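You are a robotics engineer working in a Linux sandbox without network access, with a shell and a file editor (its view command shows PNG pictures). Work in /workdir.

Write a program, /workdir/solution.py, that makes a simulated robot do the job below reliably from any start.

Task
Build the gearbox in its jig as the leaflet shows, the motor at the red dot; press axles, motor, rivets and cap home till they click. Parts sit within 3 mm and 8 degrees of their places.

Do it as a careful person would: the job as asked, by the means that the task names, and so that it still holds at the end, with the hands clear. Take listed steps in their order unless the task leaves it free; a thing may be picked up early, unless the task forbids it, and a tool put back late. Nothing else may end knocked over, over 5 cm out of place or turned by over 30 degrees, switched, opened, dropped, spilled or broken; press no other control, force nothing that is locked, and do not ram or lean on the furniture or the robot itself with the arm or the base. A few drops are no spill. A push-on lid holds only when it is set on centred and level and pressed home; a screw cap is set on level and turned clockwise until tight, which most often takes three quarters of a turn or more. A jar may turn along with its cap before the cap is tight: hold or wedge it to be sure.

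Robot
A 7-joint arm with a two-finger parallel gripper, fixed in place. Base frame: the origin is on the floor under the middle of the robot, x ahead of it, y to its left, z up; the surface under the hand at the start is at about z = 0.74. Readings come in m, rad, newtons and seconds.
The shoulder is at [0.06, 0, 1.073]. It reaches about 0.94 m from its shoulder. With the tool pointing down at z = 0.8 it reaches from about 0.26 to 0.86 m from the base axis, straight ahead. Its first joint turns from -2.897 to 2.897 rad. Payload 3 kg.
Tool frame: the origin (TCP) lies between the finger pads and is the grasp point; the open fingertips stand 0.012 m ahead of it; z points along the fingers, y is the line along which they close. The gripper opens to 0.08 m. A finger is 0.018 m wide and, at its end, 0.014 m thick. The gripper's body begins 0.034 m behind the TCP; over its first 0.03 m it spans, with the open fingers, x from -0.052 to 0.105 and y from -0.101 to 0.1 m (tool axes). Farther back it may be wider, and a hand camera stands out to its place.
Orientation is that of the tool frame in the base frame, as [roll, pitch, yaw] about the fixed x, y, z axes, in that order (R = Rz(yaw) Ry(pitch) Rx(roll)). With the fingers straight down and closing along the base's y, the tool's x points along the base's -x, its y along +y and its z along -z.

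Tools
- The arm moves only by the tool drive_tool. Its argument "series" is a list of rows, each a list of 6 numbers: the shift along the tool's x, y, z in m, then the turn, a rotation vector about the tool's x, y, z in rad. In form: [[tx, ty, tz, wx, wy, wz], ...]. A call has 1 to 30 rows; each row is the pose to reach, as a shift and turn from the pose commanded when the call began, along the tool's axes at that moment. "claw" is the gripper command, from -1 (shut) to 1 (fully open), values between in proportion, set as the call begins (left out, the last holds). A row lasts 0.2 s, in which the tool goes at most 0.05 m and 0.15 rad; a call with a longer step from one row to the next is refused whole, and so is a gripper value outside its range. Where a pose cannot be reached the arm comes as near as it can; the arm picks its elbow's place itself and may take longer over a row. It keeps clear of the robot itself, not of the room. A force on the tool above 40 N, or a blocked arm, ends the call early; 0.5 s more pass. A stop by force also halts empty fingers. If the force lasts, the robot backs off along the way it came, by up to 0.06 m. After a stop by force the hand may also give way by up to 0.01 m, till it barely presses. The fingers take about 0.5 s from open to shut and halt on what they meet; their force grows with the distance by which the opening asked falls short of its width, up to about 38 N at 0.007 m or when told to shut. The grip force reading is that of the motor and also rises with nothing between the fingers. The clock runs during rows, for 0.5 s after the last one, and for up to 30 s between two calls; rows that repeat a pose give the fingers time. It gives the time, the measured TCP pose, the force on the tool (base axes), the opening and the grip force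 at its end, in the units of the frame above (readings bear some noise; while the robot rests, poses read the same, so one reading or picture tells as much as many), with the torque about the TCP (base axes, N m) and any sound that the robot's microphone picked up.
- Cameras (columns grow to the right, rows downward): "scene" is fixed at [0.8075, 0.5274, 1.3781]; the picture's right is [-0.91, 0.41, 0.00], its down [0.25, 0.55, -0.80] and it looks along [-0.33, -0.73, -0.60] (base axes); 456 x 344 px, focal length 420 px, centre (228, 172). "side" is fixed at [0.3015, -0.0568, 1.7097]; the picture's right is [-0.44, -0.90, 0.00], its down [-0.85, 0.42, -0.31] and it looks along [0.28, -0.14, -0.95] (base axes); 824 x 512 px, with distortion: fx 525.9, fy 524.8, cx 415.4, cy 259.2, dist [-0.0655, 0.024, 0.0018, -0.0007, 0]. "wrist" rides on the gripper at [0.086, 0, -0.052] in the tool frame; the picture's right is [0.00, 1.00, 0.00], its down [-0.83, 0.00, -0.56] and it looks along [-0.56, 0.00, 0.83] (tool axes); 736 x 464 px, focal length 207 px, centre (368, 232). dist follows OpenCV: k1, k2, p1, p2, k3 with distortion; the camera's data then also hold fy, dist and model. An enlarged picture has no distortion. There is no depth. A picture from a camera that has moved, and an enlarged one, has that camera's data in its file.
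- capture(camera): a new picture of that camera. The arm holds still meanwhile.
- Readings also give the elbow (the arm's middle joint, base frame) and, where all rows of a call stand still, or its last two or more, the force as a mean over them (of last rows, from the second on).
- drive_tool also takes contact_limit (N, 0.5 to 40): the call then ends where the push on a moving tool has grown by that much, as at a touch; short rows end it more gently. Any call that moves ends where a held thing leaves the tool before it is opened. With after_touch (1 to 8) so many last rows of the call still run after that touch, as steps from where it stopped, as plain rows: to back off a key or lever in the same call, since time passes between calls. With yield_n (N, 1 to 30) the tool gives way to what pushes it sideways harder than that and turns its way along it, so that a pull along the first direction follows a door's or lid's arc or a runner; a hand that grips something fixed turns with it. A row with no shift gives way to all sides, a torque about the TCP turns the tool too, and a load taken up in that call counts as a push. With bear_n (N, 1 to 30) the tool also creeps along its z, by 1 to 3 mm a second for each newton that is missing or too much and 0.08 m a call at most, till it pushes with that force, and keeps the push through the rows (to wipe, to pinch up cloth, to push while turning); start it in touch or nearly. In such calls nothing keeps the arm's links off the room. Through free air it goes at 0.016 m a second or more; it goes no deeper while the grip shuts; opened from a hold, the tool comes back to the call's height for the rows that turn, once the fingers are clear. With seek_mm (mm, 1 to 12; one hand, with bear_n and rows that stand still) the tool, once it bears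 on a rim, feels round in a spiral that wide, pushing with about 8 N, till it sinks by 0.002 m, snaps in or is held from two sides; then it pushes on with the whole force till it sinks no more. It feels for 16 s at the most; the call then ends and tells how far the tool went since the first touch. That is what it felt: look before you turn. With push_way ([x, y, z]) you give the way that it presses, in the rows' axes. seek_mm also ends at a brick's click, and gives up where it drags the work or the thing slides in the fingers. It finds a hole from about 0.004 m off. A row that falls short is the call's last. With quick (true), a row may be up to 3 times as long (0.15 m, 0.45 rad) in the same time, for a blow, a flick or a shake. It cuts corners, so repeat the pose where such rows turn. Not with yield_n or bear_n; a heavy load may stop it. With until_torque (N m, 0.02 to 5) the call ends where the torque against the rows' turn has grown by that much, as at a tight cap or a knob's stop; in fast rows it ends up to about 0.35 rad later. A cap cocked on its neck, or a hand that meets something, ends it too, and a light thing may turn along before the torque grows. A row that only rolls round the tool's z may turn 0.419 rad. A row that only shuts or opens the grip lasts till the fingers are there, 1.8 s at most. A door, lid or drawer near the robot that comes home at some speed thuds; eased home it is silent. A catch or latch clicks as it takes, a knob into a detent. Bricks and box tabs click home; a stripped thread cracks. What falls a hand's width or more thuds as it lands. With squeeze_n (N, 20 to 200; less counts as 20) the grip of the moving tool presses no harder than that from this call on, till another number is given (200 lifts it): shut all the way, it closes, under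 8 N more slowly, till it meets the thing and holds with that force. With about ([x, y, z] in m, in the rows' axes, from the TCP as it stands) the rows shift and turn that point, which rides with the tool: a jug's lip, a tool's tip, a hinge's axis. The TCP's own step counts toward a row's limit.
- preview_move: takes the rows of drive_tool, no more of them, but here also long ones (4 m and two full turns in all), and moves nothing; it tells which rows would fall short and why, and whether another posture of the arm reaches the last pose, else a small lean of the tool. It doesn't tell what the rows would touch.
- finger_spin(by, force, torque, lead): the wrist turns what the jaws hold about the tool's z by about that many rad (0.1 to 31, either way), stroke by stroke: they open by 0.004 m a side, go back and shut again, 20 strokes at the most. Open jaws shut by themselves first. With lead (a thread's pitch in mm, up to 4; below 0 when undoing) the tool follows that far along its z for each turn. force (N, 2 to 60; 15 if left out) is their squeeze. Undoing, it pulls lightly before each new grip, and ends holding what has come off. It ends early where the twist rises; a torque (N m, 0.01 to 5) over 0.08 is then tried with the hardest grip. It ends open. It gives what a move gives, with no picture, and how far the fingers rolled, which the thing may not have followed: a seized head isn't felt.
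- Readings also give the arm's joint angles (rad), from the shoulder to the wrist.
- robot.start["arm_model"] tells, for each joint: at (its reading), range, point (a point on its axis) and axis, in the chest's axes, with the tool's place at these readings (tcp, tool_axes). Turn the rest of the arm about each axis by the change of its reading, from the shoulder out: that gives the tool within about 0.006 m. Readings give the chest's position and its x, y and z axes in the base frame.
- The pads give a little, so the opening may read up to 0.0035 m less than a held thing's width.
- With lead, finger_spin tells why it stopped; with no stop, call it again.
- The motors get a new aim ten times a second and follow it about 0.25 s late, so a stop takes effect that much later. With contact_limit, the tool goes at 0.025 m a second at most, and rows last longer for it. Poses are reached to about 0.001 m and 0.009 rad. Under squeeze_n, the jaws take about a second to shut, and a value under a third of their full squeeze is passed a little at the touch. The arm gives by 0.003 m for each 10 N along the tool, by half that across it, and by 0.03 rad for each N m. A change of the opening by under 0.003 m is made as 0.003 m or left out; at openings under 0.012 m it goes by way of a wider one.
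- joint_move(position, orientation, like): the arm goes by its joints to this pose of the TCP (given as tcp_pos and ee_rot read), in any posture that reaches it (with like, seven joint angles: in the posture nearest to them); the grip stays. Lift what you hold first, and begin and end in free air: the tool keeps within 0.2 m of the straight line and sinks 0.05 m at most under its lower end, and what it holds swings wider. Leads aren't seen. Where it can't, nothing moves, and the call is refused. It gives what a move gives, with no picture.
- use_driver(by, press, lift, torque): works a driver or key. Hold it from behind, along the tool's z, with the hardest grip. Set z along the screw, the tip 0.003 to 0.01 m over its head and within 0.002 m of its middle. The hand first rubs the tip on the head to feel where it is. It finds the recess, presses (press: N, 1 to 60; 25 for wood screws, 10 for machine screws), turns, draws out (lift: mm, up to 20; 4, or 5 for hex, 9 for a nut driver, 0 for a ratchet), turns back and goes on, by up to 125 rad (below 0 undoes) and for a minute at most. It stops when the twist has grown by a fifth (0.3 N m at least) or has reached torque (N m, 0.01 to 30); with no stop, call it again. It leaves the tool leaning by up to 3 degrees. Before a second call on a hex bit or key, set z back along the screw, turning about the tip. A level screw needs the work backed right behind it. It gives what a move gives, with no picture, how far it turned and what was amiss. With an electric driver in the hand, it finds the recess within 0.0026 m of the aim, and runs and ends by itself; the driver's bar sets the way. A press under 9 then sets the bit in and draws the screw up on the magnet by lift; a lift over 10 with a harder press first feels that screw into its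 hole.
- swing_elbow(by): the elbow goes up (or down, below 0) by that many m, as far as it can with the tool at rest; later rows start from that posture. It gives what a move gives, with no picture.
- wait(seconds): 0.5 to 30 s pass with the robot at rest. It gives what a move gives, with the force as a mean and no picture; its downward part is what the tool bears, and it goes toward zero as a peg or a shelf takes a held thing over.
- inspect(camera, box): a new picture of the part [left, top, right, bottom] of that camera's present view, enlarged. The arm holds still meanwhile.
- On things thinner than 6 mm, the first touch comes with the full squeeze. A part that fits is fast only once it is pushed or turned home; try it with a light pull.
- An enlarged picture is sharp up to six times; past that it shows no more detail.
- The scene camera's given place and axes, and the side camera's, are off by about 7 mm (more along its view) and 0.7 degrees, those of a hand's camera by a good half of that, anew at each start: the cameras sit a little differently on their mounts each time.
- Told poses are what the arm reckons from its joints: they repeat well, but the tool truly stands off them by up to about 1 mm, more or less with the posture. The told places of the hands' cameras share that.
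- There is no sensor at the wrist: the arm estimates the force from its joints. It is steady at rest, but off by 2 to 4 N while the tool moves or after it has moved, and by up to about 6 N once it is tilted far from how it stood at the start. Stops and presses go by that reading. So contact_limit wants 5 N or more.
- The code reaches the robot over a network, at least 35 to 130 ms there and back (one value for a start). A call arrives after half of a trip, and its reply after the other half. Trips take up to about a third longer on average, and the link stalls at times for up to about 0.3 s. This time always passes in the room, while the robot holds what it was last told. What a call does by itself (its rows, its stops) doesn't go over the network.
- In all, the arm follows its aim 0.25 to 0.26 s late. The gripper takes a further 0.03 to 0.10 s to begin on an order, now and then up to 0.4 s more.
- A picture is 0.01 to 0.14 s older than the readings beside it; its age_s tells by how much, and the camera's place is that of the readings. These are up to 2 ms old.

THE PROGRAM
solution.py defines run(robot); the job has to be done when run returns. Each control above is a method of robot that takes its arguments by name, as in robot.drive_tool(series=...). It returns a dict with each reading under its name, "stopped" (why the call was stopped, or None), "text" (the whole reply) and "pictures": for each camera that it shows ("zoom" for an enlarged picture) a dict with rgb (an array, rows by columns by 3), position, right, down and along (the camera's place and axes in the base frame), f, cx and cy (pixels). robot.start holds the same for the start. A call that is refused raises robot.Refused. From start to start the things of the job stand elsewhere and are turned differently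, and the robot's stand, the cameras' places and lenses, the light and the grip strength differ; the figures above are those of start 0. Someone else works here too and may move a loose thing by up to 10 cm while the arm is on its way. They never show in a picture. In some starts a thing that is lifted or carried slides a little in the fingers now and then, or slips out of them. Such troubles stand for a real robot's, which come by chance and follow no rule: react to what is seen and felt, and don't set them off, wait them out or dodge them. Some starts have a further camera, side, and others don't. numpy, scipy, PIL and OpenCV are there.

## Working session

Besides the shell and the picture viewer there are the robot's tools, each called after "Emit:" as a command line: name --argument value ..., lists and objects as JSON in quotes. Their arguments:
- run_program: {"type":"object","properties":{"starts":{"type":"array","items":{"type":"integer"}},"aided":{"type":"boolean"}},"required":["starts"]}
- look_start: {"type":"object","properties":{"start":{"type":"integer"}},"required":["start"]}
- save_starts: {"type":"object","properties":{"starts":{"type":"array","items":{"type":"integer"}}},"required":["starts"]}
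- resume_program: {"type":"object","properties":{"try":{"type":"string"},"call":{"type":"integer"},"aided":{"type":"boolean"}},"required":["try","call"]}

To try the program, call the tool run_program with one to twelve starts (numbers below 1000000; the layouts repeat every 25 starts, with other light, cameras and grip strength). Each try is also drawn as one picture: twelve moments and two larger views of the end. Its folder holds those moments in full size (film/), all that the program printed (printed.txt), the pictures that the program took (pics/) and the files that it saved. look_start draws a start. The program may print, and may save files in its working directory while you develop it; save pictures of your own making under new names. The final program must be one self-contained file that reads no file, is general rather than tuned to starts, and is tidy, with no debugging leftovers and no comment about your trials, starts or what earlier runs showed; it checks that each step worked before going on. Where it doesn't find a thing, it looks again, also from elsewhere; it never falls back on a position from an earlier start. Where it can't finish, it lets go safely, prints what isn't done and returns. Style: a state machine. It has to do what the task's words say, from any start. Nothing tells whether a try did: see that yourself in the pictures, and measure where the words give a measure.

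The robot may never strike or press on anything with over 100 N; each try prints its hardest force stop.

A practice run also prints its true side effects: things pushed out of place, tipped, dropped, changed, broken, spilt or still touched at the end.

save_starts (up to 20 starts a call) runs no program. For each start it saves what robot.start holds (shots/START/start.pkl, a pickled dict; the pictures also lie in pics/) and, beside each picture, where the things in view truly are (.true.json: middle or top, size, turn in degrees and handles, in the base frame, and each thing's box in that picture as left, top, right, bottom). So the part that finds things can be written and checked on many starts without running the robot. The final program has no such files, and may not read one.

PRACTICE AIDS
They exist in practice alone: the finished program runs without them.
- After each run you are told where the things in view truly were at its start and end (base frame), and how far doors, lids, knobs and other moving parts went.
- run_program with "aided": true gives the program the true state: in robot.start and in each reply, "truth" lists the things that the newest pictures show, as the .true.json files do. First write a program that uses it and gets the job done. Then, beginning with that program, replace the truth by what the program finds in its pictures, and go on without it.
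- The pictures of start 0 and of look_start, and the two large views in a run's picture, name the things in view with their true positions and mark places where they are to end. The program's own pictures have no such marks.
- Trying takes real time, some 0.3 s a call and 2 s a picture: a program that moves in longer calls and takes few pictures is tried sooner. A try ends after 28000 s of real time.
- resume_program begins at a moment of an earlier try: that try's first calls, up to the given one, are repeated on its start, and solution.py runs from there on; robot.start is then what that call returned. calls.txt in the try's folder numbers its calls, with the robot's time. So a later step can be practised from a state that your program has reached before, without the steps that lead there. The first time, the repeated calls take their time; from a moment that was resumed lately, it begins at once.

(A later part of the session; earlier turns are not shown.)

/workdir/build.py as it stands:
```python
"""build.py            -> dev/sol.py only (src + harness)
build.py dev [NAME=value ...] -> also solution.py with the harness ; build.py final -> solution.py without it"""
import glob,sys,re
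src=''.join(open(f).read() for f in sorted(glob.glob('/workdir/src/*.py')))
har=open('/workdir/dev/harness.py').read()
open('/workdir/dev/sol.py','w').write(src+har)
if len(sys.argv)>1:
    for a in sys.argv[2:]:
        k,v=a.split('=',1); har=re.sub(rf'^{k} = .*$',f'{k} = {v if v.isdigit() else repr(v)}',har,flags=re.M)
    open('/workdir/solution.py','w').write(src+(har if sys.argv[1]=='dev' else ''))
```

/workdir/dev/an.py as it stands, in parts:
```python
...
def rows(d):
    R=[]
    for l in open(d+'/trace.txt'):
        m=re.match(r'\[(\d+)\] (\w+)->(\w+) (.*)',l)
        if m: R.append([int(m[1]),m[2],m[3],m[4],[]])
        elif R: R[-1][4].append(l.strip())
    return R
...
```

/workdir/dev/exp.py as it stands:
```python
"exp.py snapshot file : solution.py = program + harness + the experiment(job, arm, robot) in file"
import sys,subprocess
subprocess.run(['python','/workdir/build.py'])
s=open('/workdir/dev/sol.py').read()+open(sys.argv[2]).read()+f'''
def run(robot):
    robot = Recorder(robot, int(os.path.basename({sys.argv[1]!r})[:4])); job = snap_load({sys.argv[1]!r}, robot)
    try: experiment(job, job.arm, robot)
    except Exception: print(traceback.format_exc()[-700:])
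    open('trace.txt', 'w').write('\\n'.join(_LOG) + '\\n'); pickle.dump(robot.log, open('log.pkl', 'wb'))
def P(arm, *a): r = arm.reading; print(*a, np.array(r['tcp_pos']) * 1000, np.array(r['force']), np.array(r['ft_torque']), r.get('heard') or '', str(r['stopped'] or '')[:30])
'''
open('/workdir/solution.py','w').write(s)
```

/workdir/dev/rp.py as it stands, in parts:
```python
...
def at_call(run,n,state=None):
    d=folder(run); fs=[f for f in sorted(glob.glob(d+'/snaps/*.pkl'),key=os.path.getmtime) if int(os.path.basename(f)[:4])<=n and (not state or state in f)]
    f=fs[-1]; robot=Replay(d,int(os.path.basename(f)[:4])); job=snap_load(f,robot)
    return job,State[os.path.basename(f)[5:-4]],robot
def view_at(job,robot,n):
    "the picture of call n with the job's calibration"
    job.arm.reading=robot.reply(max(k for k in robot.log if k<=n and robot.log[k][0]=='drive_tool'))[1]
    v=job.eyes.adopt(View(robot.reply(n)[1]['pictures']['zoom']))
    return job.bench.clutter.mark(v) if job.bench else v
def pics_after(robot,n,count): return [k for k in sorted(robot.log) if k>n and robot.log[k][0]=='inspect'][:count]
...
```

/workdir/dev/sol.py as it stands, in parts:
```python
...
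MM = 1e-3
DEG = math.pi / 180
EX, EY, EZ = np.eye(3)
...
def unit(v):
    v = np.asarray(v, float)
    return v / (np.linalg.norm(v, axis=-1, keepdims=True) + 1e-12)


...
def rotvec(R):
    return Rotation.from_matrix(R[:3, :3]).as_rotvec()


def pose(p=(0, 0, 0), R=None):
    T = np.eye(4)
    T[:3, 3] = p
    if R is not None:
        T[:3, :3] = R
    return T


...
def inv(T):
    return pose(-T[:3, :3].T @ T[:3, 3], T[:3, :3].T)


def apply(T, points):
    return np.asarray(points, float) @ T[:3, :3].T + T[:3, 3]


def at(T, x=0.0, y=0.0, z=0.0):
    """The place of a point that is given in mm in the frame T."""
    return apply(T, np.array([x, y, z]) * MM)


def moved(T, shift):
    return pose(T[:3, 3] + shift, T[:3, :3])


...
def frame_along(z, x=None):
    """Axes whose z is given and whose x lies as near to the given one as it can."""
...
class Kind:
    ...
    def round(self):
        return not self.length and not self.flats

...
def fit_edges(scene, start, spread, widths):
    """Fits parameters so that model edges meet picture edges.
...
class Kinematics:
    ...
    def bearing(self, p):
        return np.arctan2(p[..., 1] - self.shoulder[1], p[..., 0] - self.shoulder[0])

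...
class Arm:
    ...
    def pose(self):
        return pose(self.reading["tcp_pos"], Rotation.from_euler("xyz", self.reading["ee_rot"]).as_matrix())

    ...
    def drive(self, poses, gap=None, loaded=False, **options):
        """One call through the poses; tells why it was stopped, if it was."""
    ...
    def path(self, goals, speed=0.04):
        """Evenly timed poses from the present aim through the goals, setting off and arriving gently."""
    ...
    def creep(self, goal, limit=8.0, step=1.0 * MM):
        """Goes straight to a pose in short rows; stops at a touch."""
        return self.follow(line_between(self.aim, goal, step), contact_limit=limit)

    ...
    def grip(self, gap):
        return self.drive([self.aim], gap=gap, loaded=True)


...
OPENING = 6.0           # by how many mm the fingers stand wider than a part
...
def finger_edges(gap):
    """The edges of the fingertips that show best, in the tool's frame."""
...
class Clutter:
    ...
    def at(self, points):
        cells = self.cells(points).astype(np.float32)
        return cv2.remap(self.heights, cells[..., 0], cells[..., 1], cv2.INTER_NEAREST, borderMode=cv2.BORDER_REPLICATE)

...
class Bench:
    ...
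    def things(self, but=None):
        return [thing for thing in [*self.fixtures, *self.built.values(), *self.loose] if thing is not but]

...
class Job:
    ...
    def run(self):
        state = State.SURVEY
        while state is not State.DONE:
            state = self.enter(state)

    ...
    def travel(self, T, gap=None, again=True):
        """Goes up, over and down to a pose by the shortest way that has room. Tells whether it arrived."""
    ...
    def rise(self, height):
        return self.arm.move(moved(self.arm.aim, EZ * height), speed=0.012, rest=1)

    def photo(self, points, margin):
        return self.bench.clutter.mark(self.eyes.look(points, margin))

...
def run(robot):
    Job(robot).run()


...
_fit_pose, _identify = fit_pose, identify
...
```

View /workdir/m.png

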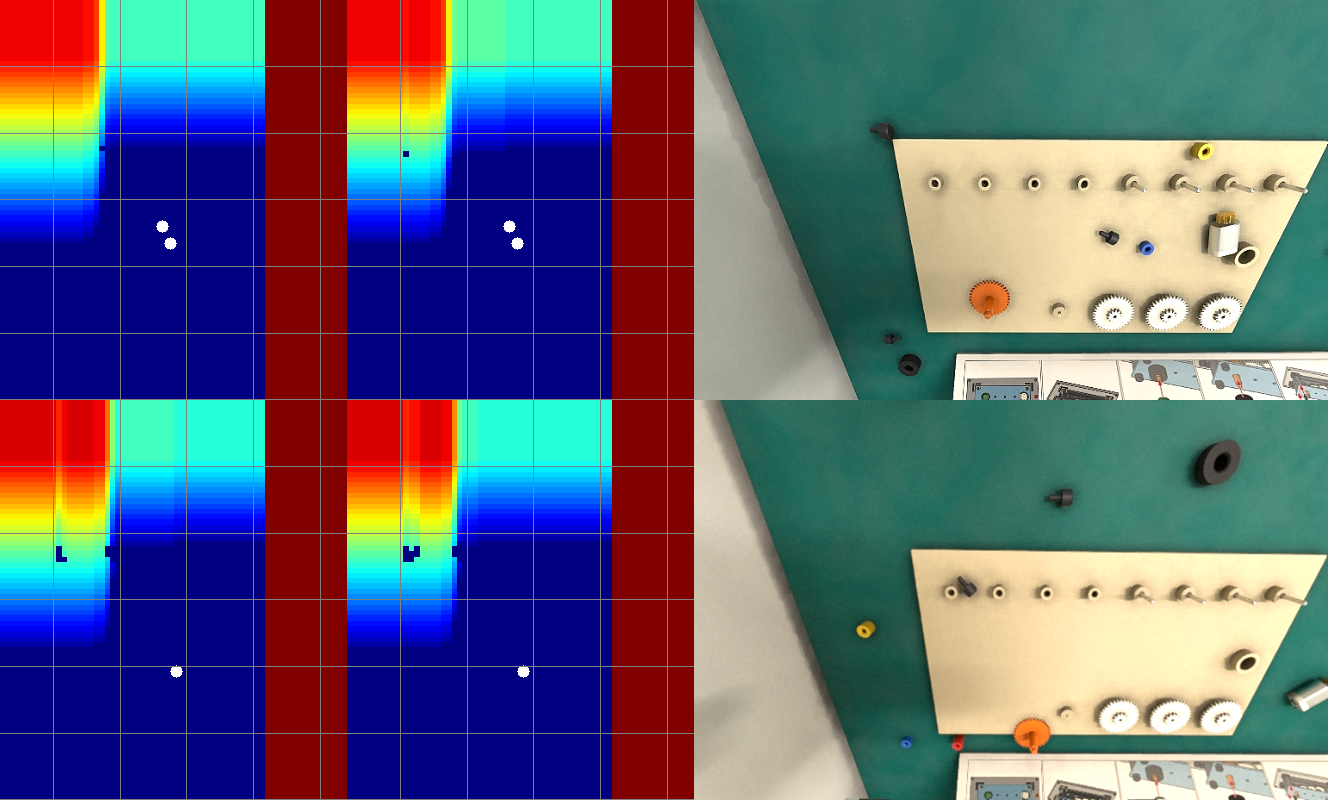

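```bash
cd /workdir && cat > dev/x4.py <<'E'
def experiment(job, arm, robot):
    np.set_printoptions(precision=2, suppress=True)
    move = job.move
    tool = inv(job.error) @ move.spot @ inv(job.held)
    ax = frame_along(-EZ, tool[:3, 0]); print('axes', ax[:2, :2].T, 'bearing', arm.joints.bearing(tool[:3, 3]))
    def show(label):
        r = arm.reading; held = arm.pose @ job.held; want = tool @ job.held
        print(label, ax.T @ (at(held, z=3) - at(want, z=3)) / MM, 'F', ax.T @ np.array(r['force']), r.get('heard') or '', str(r['stopped'] or '')[:20], np.round(np.array(r['joint angles']) * 1000, 1) if label[0] == 's' else '')
    show('start')
    base = arm.aim
    for dy in (0.2, 0.4, 0.6, 0.8, 1.0, 0):
        arm.drive([moved(base, ax @ (0, dy * MM, 0))] * 2, loaded=True); show(f's dy {dy}')
    best = None
    for dz in (6, 5, 4, 3, 2, 1, 0):
        arm.drive([moved(tool, EZ * dz * MM)] * 2, loaded=True); show(f'dz {dz}')
    for axis in (0, 1):
        for d in (0.3, 0.6, 0.9, 1.2, 0, -0.3, -0.6, -0.9, -1.2, 0):
            arm.drive([moved(tool, ax[:, axis] * d * MM)] * 2, loaded=True); show(f'axis {axis} {d}')
E
python dev/exp.py /workdir/runs/023_start16/snaps/0285_INSERT.pkl dev/x4.py
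```

```text
(no output)
```

Emit:
resume_program --try "023_start16" --call 285

```text
start 16: the program ran to its end; ended at 501 s after 33 calls; force stops 0; side effects: wj sleeve0 is still touched; picture: runs/024_start16/film.png
truly, at the start (base frame, m): grey gear case middle [0.486, -0.154, 0.757], turned 85.0 degrees; white gear middle [0.775, -0.103, 0.758], turned -90.0 degrees; white gear middle [0.775, -0.153, 0.758], turned -90.0 degrees; white gear middle [0.775, -0.203, 0.758], turned -90.0 degrees; orange output gear middle [0.723, -0.238, 0.762], turned 85.0 degrees; long red sleeve middle [0.646, -0.419, 0.748], turned -94.0 degrees; middle yellow sleeve middle [0.679, -0.414, 0.746], turned 163.0 degrees; short blue sleeve middle [0.442, -0.385, 0.744], turned 60.0 degrees; blue top plate middle [0.559, -0.357, 0.75], turned -97.0 degrees; black feed roller middle [0.572, -0.096, 0.746], turned 67.0 degrees; small motor middle [0.625, -0.071, 0.749], turned -13.0 degrees; black push rivet middle [0.715, -0.334, 0.751], turned 99.0 degrees; black push rivet middle [0.769, -0.011, 0.745], turned -106.0 degrees; black push rivet middle [0.724, -0.422, 0.745], turned -134.0 degrees; black push rivet middle [0.742, -0.318, 0.751], turned 151.0 degrees; green shaft cap middle [0.784, -0.452, 0.744], turned 121.0 degrees
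truly, at the end (base frame, m): grey gear case middle [0.62, 0.048, 0.765], turned -90.0 degrees; white gear middle [0.62, 0.078, 0.762], turned -33.0 degrees; white gear middle [0.62, 0.054, 0.766], turned -31.0 degrees; white gear middle [0.62, 0.03, 0.77], turned -31.0 degrees; orange output gear middle [0.62, 0.006, 0.786], turned 98.0 degrees; long red sleeve middle [0.621, 0.08, 0.786], turned 38.0 degrees; middle yellow sleeve middle [0.679, -0.414, 0.746], turned 163.0 degrees; blue top plate middle [0.559, -0.357, 0.75], turned -97.0 degrees; black feed roller middle [0.572, -0.096, 0.746], turned 67.0 degrees; steel axle middle [0.621, 0.079, 0.768], turned -63.0 degrees; steel axle middle [0.62, 0.054, 0.768], turned -30.0 degrees; steel axle middle [0.62, 0.03, 0.768], turned -30.0 degrees; small motor middle [0.62, 0.101, 0.772], turned -90.0 degrees; black push rivet middle [0.715, -0.335, 0.751], turned 99.0 degrees; black push rivet middle [0.769, -0.011, 0.745], turned -106.0 degrees; black push rivet middle [0.724, -0.422, 0.745], turned -134.0 degrees
axes [[-0.26 -0.97]
 [-0.97  0.26]] bearing 0.13693992077018824
start [  0.44   0.48 -10.16] F [-0.27 -0.24 -2.5 ]   [ -141.   510.   250.  2185.     0.   422. -1237.]
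s dy 0.2 [  0.41   0.38 -10.66] F [-0.19  0.05 -2.6 ]   [ -141.   510.   250.  2185.     0.   422. -1237.]
s dy 0.4 [  0.41   0.38 -10.66] F [-0.39 -0.31 -2.4 ]   [ -141.   510.   250.  2185.     0.   422. -1237.]
s dy 0.6 [  0.41   0.38 -10.66] F [-0.46 -0.19 -2.6 ]   [ -141.   510.   250.  2185.     0.   422. -1237.]
s dy 0.8 [  0.41   0.38 -10.66] F [-0.27 -0.24 -2.6 ]   [ -141.   510.   250.  2185.     0.   422. -1237.]
s dy 1.0 [ -0.26   0.98 -10.46] F [-0.48  0.54 -2.  ]   [ -140.   508.   251.  2187.     0.   421. -1236.]
s dy 0 [ 0.44  0.48 -9.56] F [-0.13  1.07 -2.4 ]   [ -141.   511.   250.  2185.     0.   421. -1237.]
dz 6 [ 0.73  0.4  -6.46] F [ 0.13 -0.66 -3.3 ]   
dz 5 [ 0.83  0.35 -6.16] F [ 0.3  -0.81 -4.8 ]   
dz 4 [ 0.92  0.35 -3.66] F [-0.9  -1.42 -2.5 ]   
dz 3 [ 0.77  0.18 -3.96] F [-0.8  -1.44 -2.1 ]   
dz 2 [-0.21  0.76 -2.66] F [-1.26 -0.08 -1.8 ] pop  
dz 1 [ 0.08  0.68 -1.06] F [-0.74  0.72 -1.5 ]   
dz 0 [0.05 0.58 0.24] F [-0.36  0.2  -0.8 ]   
axis 0 0.3 [0.05 0.58 0.14] F [-0.5   0.45 -1.1 ]   
axis 0 0.6 [0.05 0.58 0.14] F [-0.33  0.3  -0.9 ]   
axis 0 0.9 [ 0.89 -0.16  0.14] F [-1.11  0.09 -0.5 ]   
axis 0 1.2 [ 0.89 -0.16  0.04] F [-1.21  0.12 -0.5 ]   
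axis 0 0 [ 0.2   0.75 -0.06] F [-0.61 -0.35 -0.4 ]   
axis 0 -0.3 [ 0.2   0.75 -0.06] F [-0.61 -0.35 -0.5 ]   
axis 0 -0.6 [-0.37 -0.23 -0.06] F [ 0.24  0.14 -0.9 ]   
axis 0 -0.9 [-0.37 -0.23 -0.16] F [ 0.17  0.26 -0.6 ]   
axis 0 -1.2 [-0.78  0.16 -0.16] F [ 2.   -1.05 -0.6 ]   
axis 0 0 [0.37 0.6  0.14] F [-0.54 -0.48 -0.3 ]   
axis 1 0.3 [0.54 0.46 0.04] F [-0.54 -0.48 -0.3 ]   
axis 1 0.6 [-0.09  0.83 -0.16] F [ 0.52 -0.76 -0.2 ]   
axis 1 0.9 [-0.19  0.86 -0.16] F [ 0.4  -0.83 -0.3 ]   
axis 1 1.2 [-0.09  0.83 -0.16] F [ 0.42 -0.73 -0.3 ]   
axis 1 0 [0.51 0.36 0.04] F [ 0.79 -0.52 -0.8 ]   
axis 1 -0.3 [-0.04 -0.53  0.04] F [ 1.98 -0.33 -1.  ]   
axis 1 -0.6 [-0.04 -0.53  0.04] F [ 1.84 -0.08 -0.9 ]   
axis 1 -0.9 [-0.04 -0.53  0.04] F [ 1.98 -0.33 -0.9 ]   
axis 1 -1.2 [-0.04 -0.53  0.04] F [ 1.82 -0.18 -1.  ]   
axis 1 0 [-0.04 -0.53  0.04] F [ 2.13 -0.16 -0.9 ]
```

```bash
cd /workdir && head -c 700 shots/16/pics/000_scene.true.json; echo; cat dev/t53.py; cat dev/t45.py; cat dev/harness.py; cat src/g_eyes.py
```

```text
{"time_s": 0.0, "things": [{"name": "grey gear case", "centre": [0.486, -0.154, 0.757], "size": [0.136, 0.054, 0.034], "yaw": 85.0, "tilt": 0, "foot_top_z": [0.74, 0.774], "box": [223, 178, 275, 241]}, {"name": "white gear", "centre": [0.775, -0.103, 0.758], "size": [0.035, 0.035, 0.008], "yaw": -90.0, "tilt": 0, "foot_top_z": [0.754, 0.761], "box": [114, 174, 131, 188]}, {"name": "white gear", "centre": [0.775, -0.153, 0.758], "size": [0.035, 0.035, 0.008], "yaw": -90.0, "tilt": 0, "foot_top_z": [0.754, 0.761], "box": [127, 159, 143, 172]}, {"name": "white gear", "centre": [0.775, -0.203, 0.758], "size": [0.035, 0.035, 0.008], "yaw": -90.0, "tilt": 0, "foot_top_z": [0.754, 0.761], "box": [1
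"alignment of held part and axle tip at inserts onto axles"
from rp import *
from an import rows
import re
for d in sorted(glob.glob(f'/workdir/runs/{sys.argv[1]}')):
    if not os.path.exists(d+'/log.pkl'): continue
    R=rows(d); run=d.split('/')[-1]
    for i,(n,a,b,s,sub) in enumerate(R):
        if a=='ALIGN' and b=='INSERT' and re.match(sys.argv[2],s) and R[i+1][1]=='INSERT':
            job,_,rb=at_call(run,n+3,'INSERT'); bn=job.bench
            if job.move.goal.name!='seat': continue
            k=pics_after(rb,n,2)[1]; v=view_at(job,rb,k); v.pose=job.error@v.pose
            st=next(s_ for s_ in STEPS if s_.kind is AXLE and s_.seat[0]==job.step.seat[0]); seat=bn.seat(st)
            held=Thing(job.part.kind,job.error@v.tool@job.held)
            so=[t.solid for t in bn.things(job.part) if t is not bn.built.get(st)]+[held.solid]
            axes=frame_along(-EZ,v.tool[:3,0])
            T,met=sol._fit_pose([v],AXLE,seat,(0.5,0.5,0.05,2,2,0.01),(0.8,0.5,0.3,0.2),so)
            tip=at(T,z=33)-at(seat,z=33); out=[]
            for c in range(n+3,R[i+2][0]+2):
                r=rb.log[c][2]
                if 'tcp_pos' not in r: continue
                P=job.error@pose(r['tcp_pos'],Rotation.from_euler('xyz',r['ee_rot']).as_matrix())@job.held; low=min(at(P),at(P,z=job.part.kind.height),key=lambda p:p[2])
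                out.append(f"{np.round((low-at(seat,z=33))@axes/MM,1)}F{np.round(r['force']@axes).astype(int)}{r.get('heard') or ''}")
            print(run[4:],n,s[:6],f'met{met:.2f} tip',np.round(tip@axes/MM,1)[:2],*out[:3])
"size cue: free fit before the pick, along the ray, against the two-view pose"
from rp import *
from an import rows
import re,collections
out=collections.defaultdict(list)
for d in sorted(glob.glob('/workdir/runs/02[01]_start*')):
    if not os.path.exists(d+'/log.pkl'): continue
    R=rows(d)
    for i,(n,a,b,s,sub) in enumerate(R):
        if a=='PICK' and b=='CARRY' and any(k in s.split(' b=')[0] for k in sys.argv[1:]):
            try: j2,_,r2=at_call(d.split('/')[-1],n,'PICK')
            except Exception as e: continue
            kind=j2.part.kind; z=kind.height/2; k=pics_after(r2,n,1)[0]; v=view_at(j2,r2,k)
            so=[t.solid for t in j2.bench.things(j2.part)]
            T0,_=sol._fit_pose([v],kind,j2.move.part,(1.2,1.2,0.15,0.3,0.3,1),(1.2,0.8,0.5,0.35,0.25),so)
            F0=T0
            for _ in range(2): F0,met0=sol._fit_pose([v],kind,F0,(3,3,3,1,1,1),(0.5,0.35,0.25,0.15),so)
            ray=unit(at(T0,z=z)-v.eye); e=(at(F0,z=z)-at(T0,z=z))@ray/MM
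            if met0>0.55: out[kind.name+(' lying' if 45<tilt_of(T0)/DEG<135 else '')].append(e)
for k,e in out.items(): print(k,len(e),'median %.2f mad %.2f'%(np.median(e),1.48*np.median(np.abs(e-np.median(e)))),np.round(e,1)[:24])


# ---- development harness (not part of the final program)
import pickle, time, os, sys, traceback, io
np.set_printoptions(precision=2, suppress=True, linewidth=170)
_G = globals()
def _named():
    d = {}
    for k, v in list(_G.items()):
        if isinstance(v, (Kind, Shape, Step)) or isinstance(v, type) and v.__module__ == __name__: d[k] = v
        if k in ('SLEEVES', 'STEPS'):
            for i, x in enumerate(v): d[f'{k}{i}'] = x
    return d
def snap_dump(job, path):
    import copy
    ids = {id(v): k for k, v in _named().items()}; ids[id(job.robot)] = 'robot'
    for views in (job.first_views, job.views):
        if views:
            if not hasattr(views[0], 'file'):
                views[0].file = os.path.basename(path)[:4] + '.views'; vs = [copy.copy(v) for v in views]
                for v in vs: [v.__dict__.pop(k, 0) for k in ('light', 'labels')]; v.weight = np.float32(1); v.hand = []; v.rgb = cv2.imencode('.png', v.rgb)[1]
                pickle.dump([v.__dict__ for v in vs], open('snaps/' + views[0].file, 'wb')); views[0].file = os.path.abspath('snaps/' + views[0].file)
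            ids[id(views)] = views[0].file
    class P(pickle.Pickler):
        def persistent_id(self, o): return ids.get(id(o))
    lens = job.eyes.lens; rgb = lens.rgb; lens.rgb = None; rd = job.arm.reading; job.arm.reading = {k: v for k, v in rd.items() if k != 'pictures'}
    with open(path, 'wb') as f: P(f).dump(job)
    lens.rgb = rgb; job.arm.reading = rd
def snap_load(path, robot):
    d = _named(); d['robot'] = robot
    class U(pickle.Unpickler):
        def persistent_load(self, k):
            if k not in d:
                d[k] = [View.__new__(View) for _ in range(9)]; f = os.path.dirname(path) + '/' + os.path.basename(k)
                f = f if os.path.exists(f) else max(__import__('glob').glob(os.path.dirname(path) + '/../../*' + os.path.dirname(path)[:-6].split('_')[-1] + '/snaps/' + os.path.basename(k)))
                for v, s in zip(d[k], pickle.load(open(f, 'rb'))): v.__dict__.update(s); v.rgb = cv2.imdecode(v.rgb, 1)
                d[k][0].__dict__.pop('file', 0)
            return d[k]
    job = U(open(path, 'rb')).load()
    for o, k, v in ((job, 'first_views', []), (job, 'views', []), (job, 'mislaid', set()), (job.bench, 'spares', {}), (job.bench, 'failed', [])):
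        if o and not hasattr(o, k): setattr(o, k, v)
    return job
class Recorder:
    def __init__(s, robot, n=0): s._r, s.start, s.Refused, s.n, s.log, s.t = robot, robot.start, robot.Refused, n, {}, 0
    def __getattr__(s, name):
        def call(**kw):
            r = getattr(s._r, name)(**kw); s.n += 1; s.t = r.get('time', s.t)
            keep = dict(r)
            if r.get('pictures'): keep['pictures'] = {c: {k: v for k, v in p.items() if k != 'rgb'} for c, p in r['pictures'].items()}
            s.log[s.n] = (name, kw, keep)
            if name == 'joint_move': LOG(f"    #{s.n} joint_move {r.get('stopped')} q={np.array(r['joint angles'])}")
            if name == 'drive_tool' and (r.get('stopped') or r.get('heard') or 'bear_n' in kw or r['force'][2] > 6):
                LOG(f"    #{s.n} {[f'{k}={v}' for k, v in kw.items() if k not in ('series', 'push_way')]} {str(r.get('stopped') or '')[:40][11:]} {r.get('heard') or ''} p={np.array(r['tcp_pos'])*1000} F={np.round(r['force'])} {r.get('the tool went since the first touch') or ''}")
            return r
        return call
_LOG = []
def LOG(*a): _LOG.append(' '.join(map(str, a)))
def describe(job):
    p = job.part
    if not p or not job.bench: return ''
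    s = f"{p.kind.name} b={apply(inv(job.bench.board.pose), p.middle) / MM} t{tilt_of(p.pose) / DEG:.0f}"
    if p.kind is job.step.kind:
        o = job.offset_from_seat()
        if o[0] < 10: s += f" seat{np.array(o)}"
    return s
_fit_pose, _identify = fit_pose, identify
_quiet = [0]
def fit_pose(views, kind, T, *a, **k):
    R, met = _fit_pose(views, kind, T, *a, **k)
    if not _quiet[0]: LOG(f"    fit {kind.name} met={met:.2f} d={(at(R, z=kind.height/2) - at(T, z=kind.height/2)) / MM} r={rotvec(R @ inv(T)) / DEG}")
    return R, met
def identify(kind, centre, *a, **k):
    _quiet[0] += 1; s, T = _identify(kind, centre, *a, **k); _quiet[0] -= 1
    if k.get('close', True): LOG(f"    identify {kind.name} score={s:.2f} d={(at(T, z=kind.height/2) - centre) / MM} tilt={tilt_of(T) / DEG:.0f}")
    return s, T
_fih = Job.find_in_hand
def find_in_hand(self, view):
    b = self.held; n = len(_LOG); _fih(self, view); mets = [l.split('met=')[1][:4] for l in _LOG[n:]]; del _LOG[n:]; z = self.part.kind.height / 2
    LOG(f"    hand {' '.join(mets)} d={(at(self.held, z=z) - at(b, z=z)) / MM} r={rotvec(self.held @ inv(b)) / DEG}")
Job.find_in_hand = find_in_hand
_register = Bench.register
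def register(self, views, fixture):
    C, met = _register(self, views, fixture); c = fixture.pose[:3, 3]
    LOG(f"    register met={met:.2f} d={(apply(C, c) - c) / MM} r={heading(C) / DEG:.2f}"); return C, met
Bench.register = register
def traced(job, state, robot, save=True):
    if save: snap_dump(job, f'snaps/{robot.n:04d}_{state.name}.pkl')
    t = time.process_time(); n = robot.n; at_ = len(_LOG)
    nxt = job.enter(state)
    extra = ''
    if state is State.PLAN and job.move:
        m = job.move; put = m.spot @ inv(m.part) @ m.tool; c = inv(m.tool) @ m.part
        extra = f" goal={m.goal.name if m.goal else 'rake'} cost={m.cost:.1f} w={m.width:.1f} rough={m.rough} tilt {angle_between(m.tool[:3, 2], -EZ) / DEG:.0f}->{angle_between(put[:3, 2], -EZ) / DEG:.0f} lift={(m.spot[2, 3] - m.goal.seat[2, 3]) / MM if m.goal else 0:.1f} mid={at(c, z=job.part.kind.height / 2) / MM}"
    if state is State.PICK: extra = f" gap={job.arm.gap / MM:.1f}"
    if state in (State.SURVEY, State.SEARCH) and job.bench:
        extra = ' ' + '; '.join(f"{p.kind.name}{np.round(apply(inv(job.bench.board.pose), p.middle) / MM).astype(int)}{f'{p.score:.2f}'[1:] if p.score < 1 else ''}" for p in job.bench.loose) + f" fix={job.eyes.fix[:3, 3] / MM}{rotvec(job.eyes.fix) / DEG}"
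    _LOG.insert(at_, f"[{n}] {state.name}->{nxt.name} {describe(job)}{extra} q3={job.arm.reading['joint angles'][2]:.2f} cpu={time.process_time() - t:.1f} t={robot.t:.0f}")
    return nxt
RESUME = None
STOP_AFTER = 99
def run(robot):
    os.makedirs('snaps', exist_ok=True); t0 = time.process_time(); counts = Counter()
    if RESUME:
        robot = Recorder(robot, int(os.path.basename(RESUME)[:4])); job = snap_load(RESUME, robot); state = State[os.path.basename(RESUME)[5:-4]]
    else:
        pickle.dump(robot.start, open('start.pkl', 'wb')); robot = Recorder(robot); job = Job(robot); state = State.SURVEY
    try:
        while state is not State.DONE:
            counts[state.name] += 1
            state = traced(job, state, robot)
            open('trace.txt', 'w').write('\n'.join(_LOG) + '\n')
            if job.bench and len(job.bench.built) >= STOP_AFTER and state is State.CHOOSE: state = State.FINISH
    except Exception:
        LOG(traceback.format_exc()); print(traceback.format_exc()[-500:])
    open('trace.txt', 'w').write('\n'.join(_LOG) + '\n'); pickle.dump(robot.log, open('log.pkl', 'wb'))
    print('built', len(job.bench.built) if job.bench else 0, 'cpu', round(time.process_time() - t0), {k: counts[k] for k in ('SEARCH', 'LOCATE', 'PICK', 'PRESS')})


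# ---------------------------------------------------------------- the hand's camera

def finger_poses(tool, gap):
    return [tool @ pose((0, side * gap / 2, 0), np.column_stack([side * EY, EZ, side * EX])) for side in SIDES]


def finger_edges(gap):
    """The edges of the fingertips that show best, in the tool's frame."""
    shape = Shape(0.5)
    for side, ends in itertools.product(SIDES, (
            ((8, 1.5, 10.3), (8, 12.5, 10.3)), ((8.75, 9.35, -5), (8.75, 9.35, 8)), ((8.75, 14.2, -5), (8.75, 14.15, 7)),
            ((8.75, 2, -5.5), (8.75, 8, -5.5)), ((-8.75, 1.5, -5.5), (-8.75, 7.5, -5.5)), ((7, 8.1, -5.5), (-7, 8.1, -5.5)))):
        shape.line(*((x, side * (y + gap / 2 / MM), z) for x, y, z in ends))
    return shape


class Eyes:
    """Takes pictures with the wrist camera and knows how that camera truly sits on the hand."""

    def __init__(self, robot, arm):
        self.robot, self.arm = robot, arm
        self.lens = View(robot.start["pictures"]["wrist"])
        self.mount = inv(arm.pose) @ self.lens.told
        self.fix = np.eye(4)
        self.gains = np.ones(3, np.float32)
        self.adopt(self.lens)

    def camera(self, tool):
        return tool @ self.mount @ self.fix

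    def adopt(self, view):
        view.tool = view.told @ inv(self.mount)
        view.gap = self.arm.gap
        view.hand = [(FINGER, T) for T in finger_poses(view.tool, view.gap)] + [(PALM, view.tool)]
        return self.correct(view)

    def correct(self, view):
        view.pose = view.told @ self.fix
        view.gains = self.gains
        return view

    def look(self, points, margin=0.0):
        """An enlarged picture that shows the points with a margin (m) round them."""
        local = apply(inv(self.camera(self.arm.pose)), np.atleast_2d(points))
        pixels, size = self.lens.pixels(local) + 0.5, np.array(self.lens.size)
        span = np.ptp(pixels, axis=0) + 2 * margin * self.lens.f / np.median(local[:, 2])
        span = size * np.clip((span / size).max(), 1 / 6, 1)
        corner = np.clip((pixels.min(0) + pixels.max(0) - span) / 2, 0, size - span)
        reply = self.robot.inspect(camera="wrist", box=[*map(float, corner), *map(float, corner + span)])
        return self.adopt(View(reply["pictures"]["zoom"]))

    def look_down(self):
        """The part of the picture that is free of the hand."""
        width, height = self.lens.size
        box = np.array([0.206 * width, 0.037 * height, 0.794 * width, 0.625 * height])
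        return self.adopt(View(self.robot.inspect(camera="wrist", box=box.tolist())["pictures"]["zoom"]))

    def look_at_fingers(self):
        view = self.look(np.vstack([apply(T, FINGER.blocks[0]) for T in finger_poses(self.arm.pose, self.arm.gap)]), 0.012)
        view.hand = []
        return view

    def fit_place(self, views):
        """Finds the camera's place on the hand from the fingers in a narrow and a wide opening."""
        shapes = [finger_edges(view.gap) for view in views]

        def scene(x, count=len(views)):
            return [(v, s, v.tool, (), v.told @ pose(x, self.fix[:3, :3])) for v, s in zip(views[:count], shapes)]

        best = (self.fix[:3, 3], 0.0)
        for shift in sorted(itertools.product(range(-12, 13, 3), range(-12, 13, 3), (0, -8, 8)), key=np.linalg.norm):
            fit = fit_edges(lambda x: scene(x, 1), self.fix[:3, 3] + np.array(shift) * MM, [5 * MM] * 3, (2, 1.2, 0.7, 0.4))
            best = max(best, fit, key=second)
            if best[1] > 0.8:
                break
        self.fix[:3, 3], met = fit_edges(scene, best[0], [5 * MM] * 3, (1.5, 1, 0.6, 0.4, 0.25, 0.15))
        return met

    def fit_turn(self, views, things, widths):
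        """Finds the camera's turn on the hand from things that lie flat, and corrects their poses."""
        def poses(x):
            return [nudged(thing.pose, np.r_[step[:3], 0, 0, step[3]]) for thing, step in zip(things, x[3:].reshape(-1, 4))]

        def scene(x):
            fix = nudged(self.fix, np.r_[0, 0, 0, x[:3]])
            return [(v, thing.kind.shape, T, (), v.told @ fix) for thing, T in zip(things, poses(x)) for v in views]

        spread = np.r_[[0.5 * DEG] * 3, [8 * MM, 8 * MM, 4 * MM, 3 * DEG] * len(things)]
        x, met = fit_edges(scene, np.zeros(len(spread)), spread, widths)
        self.fix = nudged(self.fix, np.r_[0, 0, 0, x[:3]])
        for thing, T in zip(things, poses(x)):
            thing.pose = T
        for view in views:
            self.correct(view)
        return met

    def balance(self, views, board):
        """Sets the colour gains from the board's known colour."""
        points = grid(board.pose, (-140, 140), (-40, 30), 4, 6)
        seen = np.vstack([sample(v.rgb, v.project(points))[v.holds(v.project(points))] for v in views])
        self.gains[:] = BOARD_RGB / np.median(seen, axis=0)
```

```bash
cd /workdir/dev && cat > t55.py <<'E'
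"differential size cue: displacement of parts in the hand (level frame: toward camera, across, down)"
from rp import *
from an import rows
import re,collections
def free(v,kind,T,so=(),lean=1.0):
    F=T
    for w in ((1.2,0.8,0.5,0.35),(0.5,0.35,0.25,0.15),(0.25,0.15,0.15)): F,met=sol._fit_pose([v],kind,F,(3,3,3,lean,lean,1),w,so)
    return F,met
for d in sorted(sum((glob.glob(f'/workdir/runs/{g}') for g in sys.argv[1].split(',')),[])):
    if not os.path.exists(d+'/log.pkl'): continue
    R=rows(d); run=d.split('/')[-1]
    for i,(n,a,b,s,sub) in enumerate(R[:-3]):
        if a=='PICK' and b=='CARRY' and re.match(sys.argv[2],s) and R[i+2][1]=='ALIGN':
            j2,_,r2=at_call(run,n,'PICK'); kind=j2.part.kind; z=kind.height/2; v=view_at(j2,r2,pics_after(r2,n,1)[0])
            so=[t.solid for t in j2.bench.things(j2.part)]
            T0,_=sol._fit_pose([v],kind,j2.move.part,(1.2,1.2,0.15,0.3,0.3,1),(1.2,0.8,0.5,0.35,0.25),so)
            F0,m0=free(v,kind,T0,so); ray=unit(at(T0,z=z)-v.eye); e0=(at(F0,z=z)-at(T0,z=z))@ray/MM
            n2=R[i+2][0]; j3,_,r3=at_call(run,n2,'ALIGN'); w=view_at(j3,r3,pics_after(r3,n2,2)[1]); H0=w.tool@j3.held
            j4,_,_=at_call(run,R[i+3][0],R[i+3][1]); H1=w.tool@j4.held
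            F1,m1=free(w,kind,H1); ax=frame_along(-EZ,w.tool[:3,0]); ray=unit(at(H1,z=z)-w.eye)
            print(run[4:],n,s[:6],f'lean{np.degrees(np.arcsin(w.tool[2,0])):4.0f} mid',np.round(at(j3.held,z=z)/MM,1)[::2],f'pre {e0:5.1f}({m0:.2f}) used',np.round((at(H1,z=z)-at(H0,z=z))@ax/MM,1)[::2],f'free({m1:.2f})',np.round((at(F1,z=z)-at(H0,z=z))@ax/MM,1)[::2],'diff',np.round(((at(F1,z=z)-at(H0,z=z))/MM-e0*ray)@ax,1)[::2],f'turn {np.linalg.norm(rotvec(F1@inv(H0)))/DEG:.1f}')
E
python t55.py '02[23]_start*' '.*sleeve' 2>&1 | cut -c1-170
```

```text
start16 275 red sl lean  -8 mid [-1.   9.5] pre  -0.3(0.92) used [-0.5 -2.8] free(0.97) [-0.8 -2.7] diff [-1.1 -2.5] turn 0.8
start18 356 red sl lean  -0 mid [0.2 9.9] pre   0.1(0.92) used [-0.2 -1.4] free(0.94) [ 0.1 -1.6] diff [ 0.2 -1.7] turn 0.1
start18 375 yellow lean   0 mid [1. 7.] pre  -0.7(0.95) used [-0.1 -0.7] free(0.92) [ 0.3 -0.9] diff [-0.3 -0.5] turn 1.3
start18 394 blue s lean   0 mid [-0.1  8.6] pre  -0.2(0.94) used [-0.2 -2. ] free(0.90) [ 0.5 -2.6] diff [ 0.3 -2.5] turn 0.4
start19 297 red sl lean  -0 mid [-1.6  9.6] pre  -0.2(0.96) used [-0.1 -1.2] free(0.95) [ 0.4 -1.6] diff [ 0.3 -1.5] turn 1.5
start19 316 yellow lean  -0 mid [-0.2  6.5] pre   0.0(0.92) used [0. 0.] free(0.94) [ 0.2 -0.1] diff [ 0.2 -0.1] turn 0.3
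start19 335 blue s lean   0 mid [0.4 8.6] pre  -0.0(0.89) used [-0.2 -0.9] free(0.97) [ 0.5 -2.9] diff [ 0.5 -2.8] turn 0.6
start20 374 red sl lean  -0 mid [-0.1  9.4] pre   0.5(0.94) used [-0.2 -1.3] free(0.97) [ 0.1 -1.5] diff [ 0.5 -1.7] turn 1.6
start20 393 yellow lean  -0 mid [-1.3  6.7] pre   0.8(0.87) used [-0.2 -0.9] free(0.93) [-0.3 -0.8] diff [ 0.3 -1.2] turn 1.5
start20 412 blue s lean   0 mid [-0.2  8.7] pre  -0.5(0.95) used [-0.3 -2.6] free(0.95) [ 0.4 -3.1] diff [-0.1 -2.8] turn 1.5
start21 283 red sl lean  -4 mid [-2.7  9.2] pre   0.1(0.95) used [-0.3 -1.5] free(0.96) [-0.7 -1.3] diff [-0.6 -1.3] turn 0.7
start21 303 yellow lean   0 mid [0.2 6.5] pre  -1.2(0.97) used [-0.  -0.5] free(0.90) [ 0.2 -0.6] diff [-0.8  0. ] turn 1.5
start21 350 blue s lean  -0 mid [0.4 9. ] pre   0.6(0.89) used [2.  0.2] free(0.54) [-1.4  0.7] diff [-0.9  0.3] turn 34.1
start21 394 blue s lean   0 mid [0.3 9. ] pre   0.1(0.93) used [-0.3 -1.9] free(0.95) [-0.3 -2. ] diff [-0.2 -2. ] turn 0.1
```

```bash
cd /workdir && cat > dev/x5.py <<'E'
def experiment(job, arm, robot):
    np.set_printoptions(precision=1, suppress=True)
    part, move = job.part, job.move; kind = part.kind; z = kind.height / 2
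    job.travel(moved(move.tool, EZ * 0.025), (move.width + OPENING) * MM)
    T = move.part
    for k, (squeeze, gap, dx, dz) in enumerate(TESTS):
        view = job.photo(apply(T, kind.shape.corners), 5 * MM)
        T1, met = _fit_pose([view], kind, T, (1.2, 1.2, 0.1, 0.3, 0.3, 3), (2, 1.2, 0.8, 0.5, 0.35, 0.25))
        if met < 0.5: print('gone', met); return
        T = T1; tool = T @ inv(move.part) @ move.tool; ax = frame_along(-EZ, tool[:3, 0]); tool = moved(tool, ax @ (dx * MM, 0, -dz * MM))
        arm.move(moved(tool, EZ * 0.012), speed=0.01); arm.creep(tool, step=2 * MM)
        arm.drive([arm.aim], gap=gap * MM, loaded=True, squeeze_n=squeeze); g, f = arm.gap / MM, arm.reading['finger_force']
        mid = at(inv(arm.pose) @ T, z=z) / MM
        view = job.photo(apply(T, kind.shape.corners), 5 * MM)
        F, met = max((_fit_pose([view], kind, moved(T, EZ * up * MM), (0.4, 1, 2, 1, 1, 3), (1.2, 0.8, 0.5, 0.35, 0.25, 0.15), axes=ax) for up in (0, 2)), key=second)
        print(squeeze, gap, 'mid', mid, f'gap {g:.1f} force {f:.0f} met {met:.2f} d', (at(F, z=z) - at(T, z=z)) @ ax / MM, f'turn {np.linalg.norm(rotvec(F @ inv(T))) / DEG:.1f}')
        arm.grip((move.width + OPENING) * MM); job.rise(25 * MM)
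E
(echo 'TESTS=[(200,0,0,0),(20,0,0,0),(200,8,0,0),(200,0,3,0),(20,0,3,0),(200,8,3,0),(200,0,-3,0),(20,0,-3,0),(200,0,0,1.5),(20,0,0,1.5),(200,0,0,3),(20,0,0,3)]'; cat dev/x5.py) > dev/x5a.py; ls runs/023_start20/snaps | grep 0412;  python dev/exp.py /workdir/runs/023_start20/snaps/0412_PICK.pkl dev/x5a.py
```

```text
0412_PICK.pkl
0412_PLAN.pkl
```

Emit:
resume_program --try "023_start20" --call 412

```text
start 20: the program ran to its end; ended at 737 s after 85 calls; force stops 0; side effects: none; picture: runs/025_start20/film.png
truly, at the start (base frame, m): grey gear case middle [0.342, 0.427, 0.757], turned 2.0 degrees; white gear middle [0.171, 0.785, 0.758], turned 0.0 degrees; white gear middle [0.221, 0.785, 0.758], turned 0.0 degrees; white gear middle [0.271, 0.785, 0.758], turned 0.0 degrees; orange output gear middle [0.358, 0.778, 0.762], turned -158.0 degrees; long red sleeve middle [0.059, 0.695, 0.748], turned -83.0 degrees; middle yellow sleeve middle [0.409, 0.697, 0.752], turned 68.0 degrees; short blue sleeve middle [0.306, 0.62, 0.744], turned 84.0 degrees; blue top plate middle [0.365, 0.557, 0.75], turned -1.0 degrees; black feed roller middle [0.396, 0.732, 0.752], turned -80.0 degrees; small motor middle [0.113, 0.686, 0.748], turned 167.0 degrees; black push rivet middle [0.49, 0.665, 0.745], turned 33.0 degrees; black push rivet middle [0.229, 0.736, 0.751], turned 164.0 degrees; black push rivet middle [0.096, 0.804, 0.745], turned -2.0 degrees; black push rivet middle [0.481, 0.61, 0.745], turned -69.0 degrees; green shaft cap middle [0.47, 0.508, 0.744], turned 149.0 degrees
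truly, at the end (base frame, m): grey gear case middle [0.002, 0.62, 0.765], turned 0.0 degrees; white gear middle [-0.028, 0.62, 0.762], turned 48.0 degrees; white gear middle [-0.004, 0.62, 0.766], turned 59.0 degrees; white gear middle [0.02, 0.62, 0.77], turned 73.0 degrees; orange output gear middle [0.044, 0.62, 0.786], turned -128.0 degrees; long red sleeve middle [-0.028, 0.62, 0.773], turned -46.0 degrees; middle yellow sleeve middle [-0.004, 0.62, 0.775], turned 136.0 degrees; short blue sleeve middle [0.297, 0.621, 0.744], turned 75.0 degrees; blue top plate middle [0.365, 0.557, 0.75], turned -1.0 degrees; black feed roller middle [0.395, 0.732, 0.752], turned -80.0 degrees; small motor middle [-0.051, 0.62, 0.772], turned -180.0 degrees; black push rivet middle [0.49, 0.665, 0.745], turned 33.0 degrees; black push rivet middle [0.228, 0.738, 0.751], turned 79.0 degrees; black push rivet middle [0.096, 0.804, 0.745], turned -2.0 degrees; black push rivet middle [0.481, 0.61, 0.745], turned -69.0 degrees; green shaft cap middle [0.47, 0.508, 0.744], turned 149.0 degrees
200 0 mid [0.  0.3 8.7] gap 8.9 force 21 met 0.96 d [ 0.2  0.6 -2.9] turn 1.6
20 0 mid [0.  0.1 8.7] gap 8.9 force 21 met 0.96 d [ 0.1  0.6 -2.5] turn 0.3
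200 8 mid [-0.1  0.1  8.7] gap 8.9 force 16 met 0.96 d [ 0.1  0.7 -1.3] turn 0.1
200 0 mid [-3.  -0.2  8.9] gap 8.9 force 21 met 0.96 d [ 0.   0.9 -2.5] turn 0.1
20 0 mid [-2.9  0.4  8.4] gap 8.9 force 21 met 0.97 d [ 0.1  0.5 -2.2] turn 0.0
200 8 mid [-2.9 -0.2  8.7] gap 8.9 force 16 met 0.96 d [ 0.1  1.1 -3.2] turn 0.4
200 0 mid [2.9 0.2 9. ] gap 8.9 force 21 met 0.95 d [ 0.   0.4 -2.3] turn 0.1
20 0 mid [2.8 0.4 9. ] gap 8.9 force 21 met 0.94 d [ 0.2  0.5 -2.2] turn 0.1
200 0 mid [-0.1  0.  10.6] gap 8.5 force 21 met 0.95 d [ 0.2  1.  -0.5] turn 1.8
20 0 mid [-0.2  0.1 10.4] gap 8.5 force 21 met 0.96 d [ 0.1  0.7 -0.2] turn 0.2
200 0 mid [-0.2 -0.5 11.9] gap 8.5 force 21 met 0.96 d [ 0.   1.3 -2. ] turn 1.7
20 0 mid [-0.1 -0.3 11.8] gap 8.5 force 21 met 0.96 d [ 0.   1.2 -1.7] turn 1.4
```

```bash
cd /workdir && for d in runs/023_start*; do echo $d $(grep -h "^    hand" $d/trace.txt | sed -E 's/.*d=\[ *([-0-9.]+) +([-0-9.]+) +([-0-9.]+) *\].*/\2/' | tr '\n' ' '); done; for d in runs/023_start*; do echo $d $(grep -h "^    hand" $d/trace.txt | sed -E 's/.*d=\[ *([-0-9.]+) +([-0-9.]+) +([-0-9.]+) *\].*/\1,\3/' | tr '\n' ' '); done
```

```text
runs/023_start15 0.09 -0.03 -0.06 -0.04
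runs/023_start16 0.01 0.07 0.02 0.04 0.05 0.02 -0.07 -0. -0.04 -0.03 -0.02 -0.11 -0.03 0.21 -0.02 0.03 0.03 -0.03 -0.01 -0.02 -0.01 -0. 0.01 0.06 -0.01 -0.02 0.01 0. -0. -0.01 0.02 -0.03 0.01 -0.02 0.02 0.17 0.04 0.09 0.14 0.21 0.25 -0.06 -0.17 -0.01 0. 0.17 -0.09 -0.16 0.04
runs/023_start18 -0.05 -0. -0.05 0.01 0.01 -0. -0.04 -0.02 -0. 0.02 -0.06 -0.01 -0.1 -0.07 -0.2 -0.06 -0.05 -0.07 -0.06
runs/023_start19 0.1 0.03 0. -0. 0. 0.02 0.06 0.02 0.05 -0.15 -0.01 0.02 0.22 0.05 -0.01 0.02 0.07 0.05
runs/023_start20 -0.02 -0.01 -0.03 -0.02 -0.01 -0.02 -0.02 -0.03 -0. 0.02 0.05 -0.07 0.07 0.08 0. 0.04 -0.08 -0.21 -0. 0.09 0.05 -0.03 0.01 -0.23 -0.08 0.02 0.04 -0.13 0.06 -0.05 -0.01
runs/023_start21 0.02 -0.02 -0.01 -0.01 -0.01 -0.01 -0.04 0.02 0.06 0.06 -0.24 0.01 -0.05 0.09 -0.18 0.34 -0.04 0.01 -0.02 -0.02 0.01 -0.16 0.02 -0.01 0. -0.01 -0. -0. 0.01 0. 0. -0. 0.01 -0. 0.01 0. -0.04 -0.04
runs/023_start15 -0.21,-0.37 0.13,0.32 0.02,0.2 -0.01,-0.07
runs/023_start16 0.13,0.33 0.09,0.03 -0.03,-0.13 0.11,0.32 0.16,0.18 -0.13,-0.27 -0.11,-0.37 0.01,-0.04 -0.13,-0.65 0.7,0.12 -0.84,-2.76 -3.94,-1.27 -0.13,-0.22 2.93,1.83 0.34,0.51 0.07,-0.03 -0.03,-0.01 0.01,-0.01 0.02,-0.01 0.06,-0.03 0.08,-0.11 0.09,-0.05 0.1,-0.06 0.02,-0.09 0.05,-0.05 0.01,0. -0.03,0.01 0.01,-0.02 0.03,-0.01 -0.,0.01 0.02,-0.01 0.,0.01 -0.02,0. 0.02,-0.01 -0.02,0.02 -0.37,-0.64 -0.22,-0.61 -0.93,-1.64 -2.51,-2.7 -0.02,0. -0.98,-0.28 -5.84,-0.27 6.54,-0.16 -0.12,-0.04 -2.02,0.34 0.35,0.95 0.05,0.01 -3.17,0.91 1.1,1.55
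runs/023_start18 -0.06,-0.21 0.07,-0.25 0.01,0.11 -0.03,0.06 -0.12,-0.08 -0.02,0.08 0.07,0.04 0.06,0.03 0.05,-0.15 -0.26,-0.77 -0.07,-0.35 -0.07,-0.37 -0.24,-1.34 -1.2,-1.3 -0.02,-0.09 -0.2,-1.36 -0.06,-0.67 -0.24,-2. -0.06,-0.32
runs/023_start19 0.03,-0.12 0.17,0.19 -0.11,-0.22 -0.06,-0.3 -0.11,-0.6 0.02,-0.24 -0.05,-0.25 -0.15,-0.52 0.09,1.01 -0.13,-0.36 -0.12,-1.23 0.04,0.04 -0.2,-0.86 -0.23,-0.61 -0.05,-0.21 0.1,-0.26 -0.06,-0.21 -0.76,-1.04
runs/023_start20 -0.1,-0.17 0.05,0.06 0.04,-0.02 0.08,0.18 0.02,0.06 0.06,0.06 0.07,0.06 0.03,-0.04 0.08,-0.02 -0.02,-0.08 0.02,-0.04 0.04,-0.02 -0.21,-0.61 -0.15,-0.43 -0.05,-0.34 -0.06,-0.3 0.27,0.02 -0.09,-0.43 -0.16,-1.26 -0.17,-0.88 -0.31,-2.61 -0.01,-0.1 0.32,0.2 -2.4,-5.13 0.22,0.22 0.51,0.05 -0.2,-1.92 0.55,0.6 -0.13,-0.21 -0.08,-0.23 -0.05,-0.08
runs/023_start21 -0.32,-0.61 -0.03,-0.39 -0.06,-0.1 -0.04,-0.11 -0.04,-0. -0.08,-0.36 -0.07,-0.38 0.1,0.1 -0.19,-0.96 -0.6,0.19 -0.29,-0.71 -0.4,-1.48 -0.05,-0.48 2.04,0.19 2.3,3.14 -4.35,1.13 -0.03,-0.09 -0.34,-1.92 -0.19,-0.41 -0.11,0.08 -0.67,-0.89 -0.08,-0.95 -0.79,-1.02 0.02,-0.17 0.09,-0.08 -0.37,-0.77 0.24,-0.19 0.18,-0.17 0.21,-0.15 0.17,-0.14 0.19,-0.12 0.11,-0.11 0.13,-0.09 0.14,-0.08 0.11,-0.1 0.03,-0.07 -0.02,-0.09 -0.19,-0.71
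```

```bash
cd /workdir && cat > dev/x6.py <<'E'
def experiment(job, arm, robot):
    np.set_printoptions(precision=2, suppress=True)
    part, move = job.part, job.move; kind = part.kind; z = kind.height / 2
    job.travel(moved(move.tool, EZ * 0.025), (move.width + OPENING) * MM)
    def shot(label, H):
        view = job.photo(apply(arm.pose @ H, kind.shape.corners), 8 * MM); ax = frame_along(-EZ, view.tool[:3, 0])
        F, met = max((_fit_pose([view], kind, moved(view.tool @ H, EZ * up * MM), (0.4, 1, 2, 1, 1, 3), (1.2, 0.8, 0.5, 0.35, 0.25, 0.15), axes=ax) for up in (0, 2)), key=second)
        x, m = fit_edges(lambda x: [(view, finger_edges(view.gap), view.tool @ pose(x), (), view.pose)], np.zeros(3), [0.01 * MM, 2 * MM, 2 * MM], (1, 0.6, 0.4, 0.25))
        print(label, f'{met:.2f}', at(inv(view.tool) @ F, z=z) / MM, 'pose diff', (inv(arm.pose) @ view.tool)[:3, 3] / MM, 'fingers', x / MM, f'{m:.2f}')
    tool = move.tool
    arm.move(moved(tool, EZ * 0.012), speed=0.01); arm.creep(tool, step=2 * MM); H = inv(tool) @ move.part
    shot('open', H)
    arm.grip(0.0); shot('grip', H)
    robot.wait(seconds=3); shot('wait', H)
    job.rise(30 * MM); shot('risen', H)
    job.travel(job.arm.aim @ pose((0.05, 0.05, -0.05))); shot('moved', H)
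    print(job.eyes.fix[:3, 3] / MM)
E
python dev/exp.py /workdir/runs/023_start20/snaps/0412_PICK.pkl dev/x6.py
```

```text
(no output)
```

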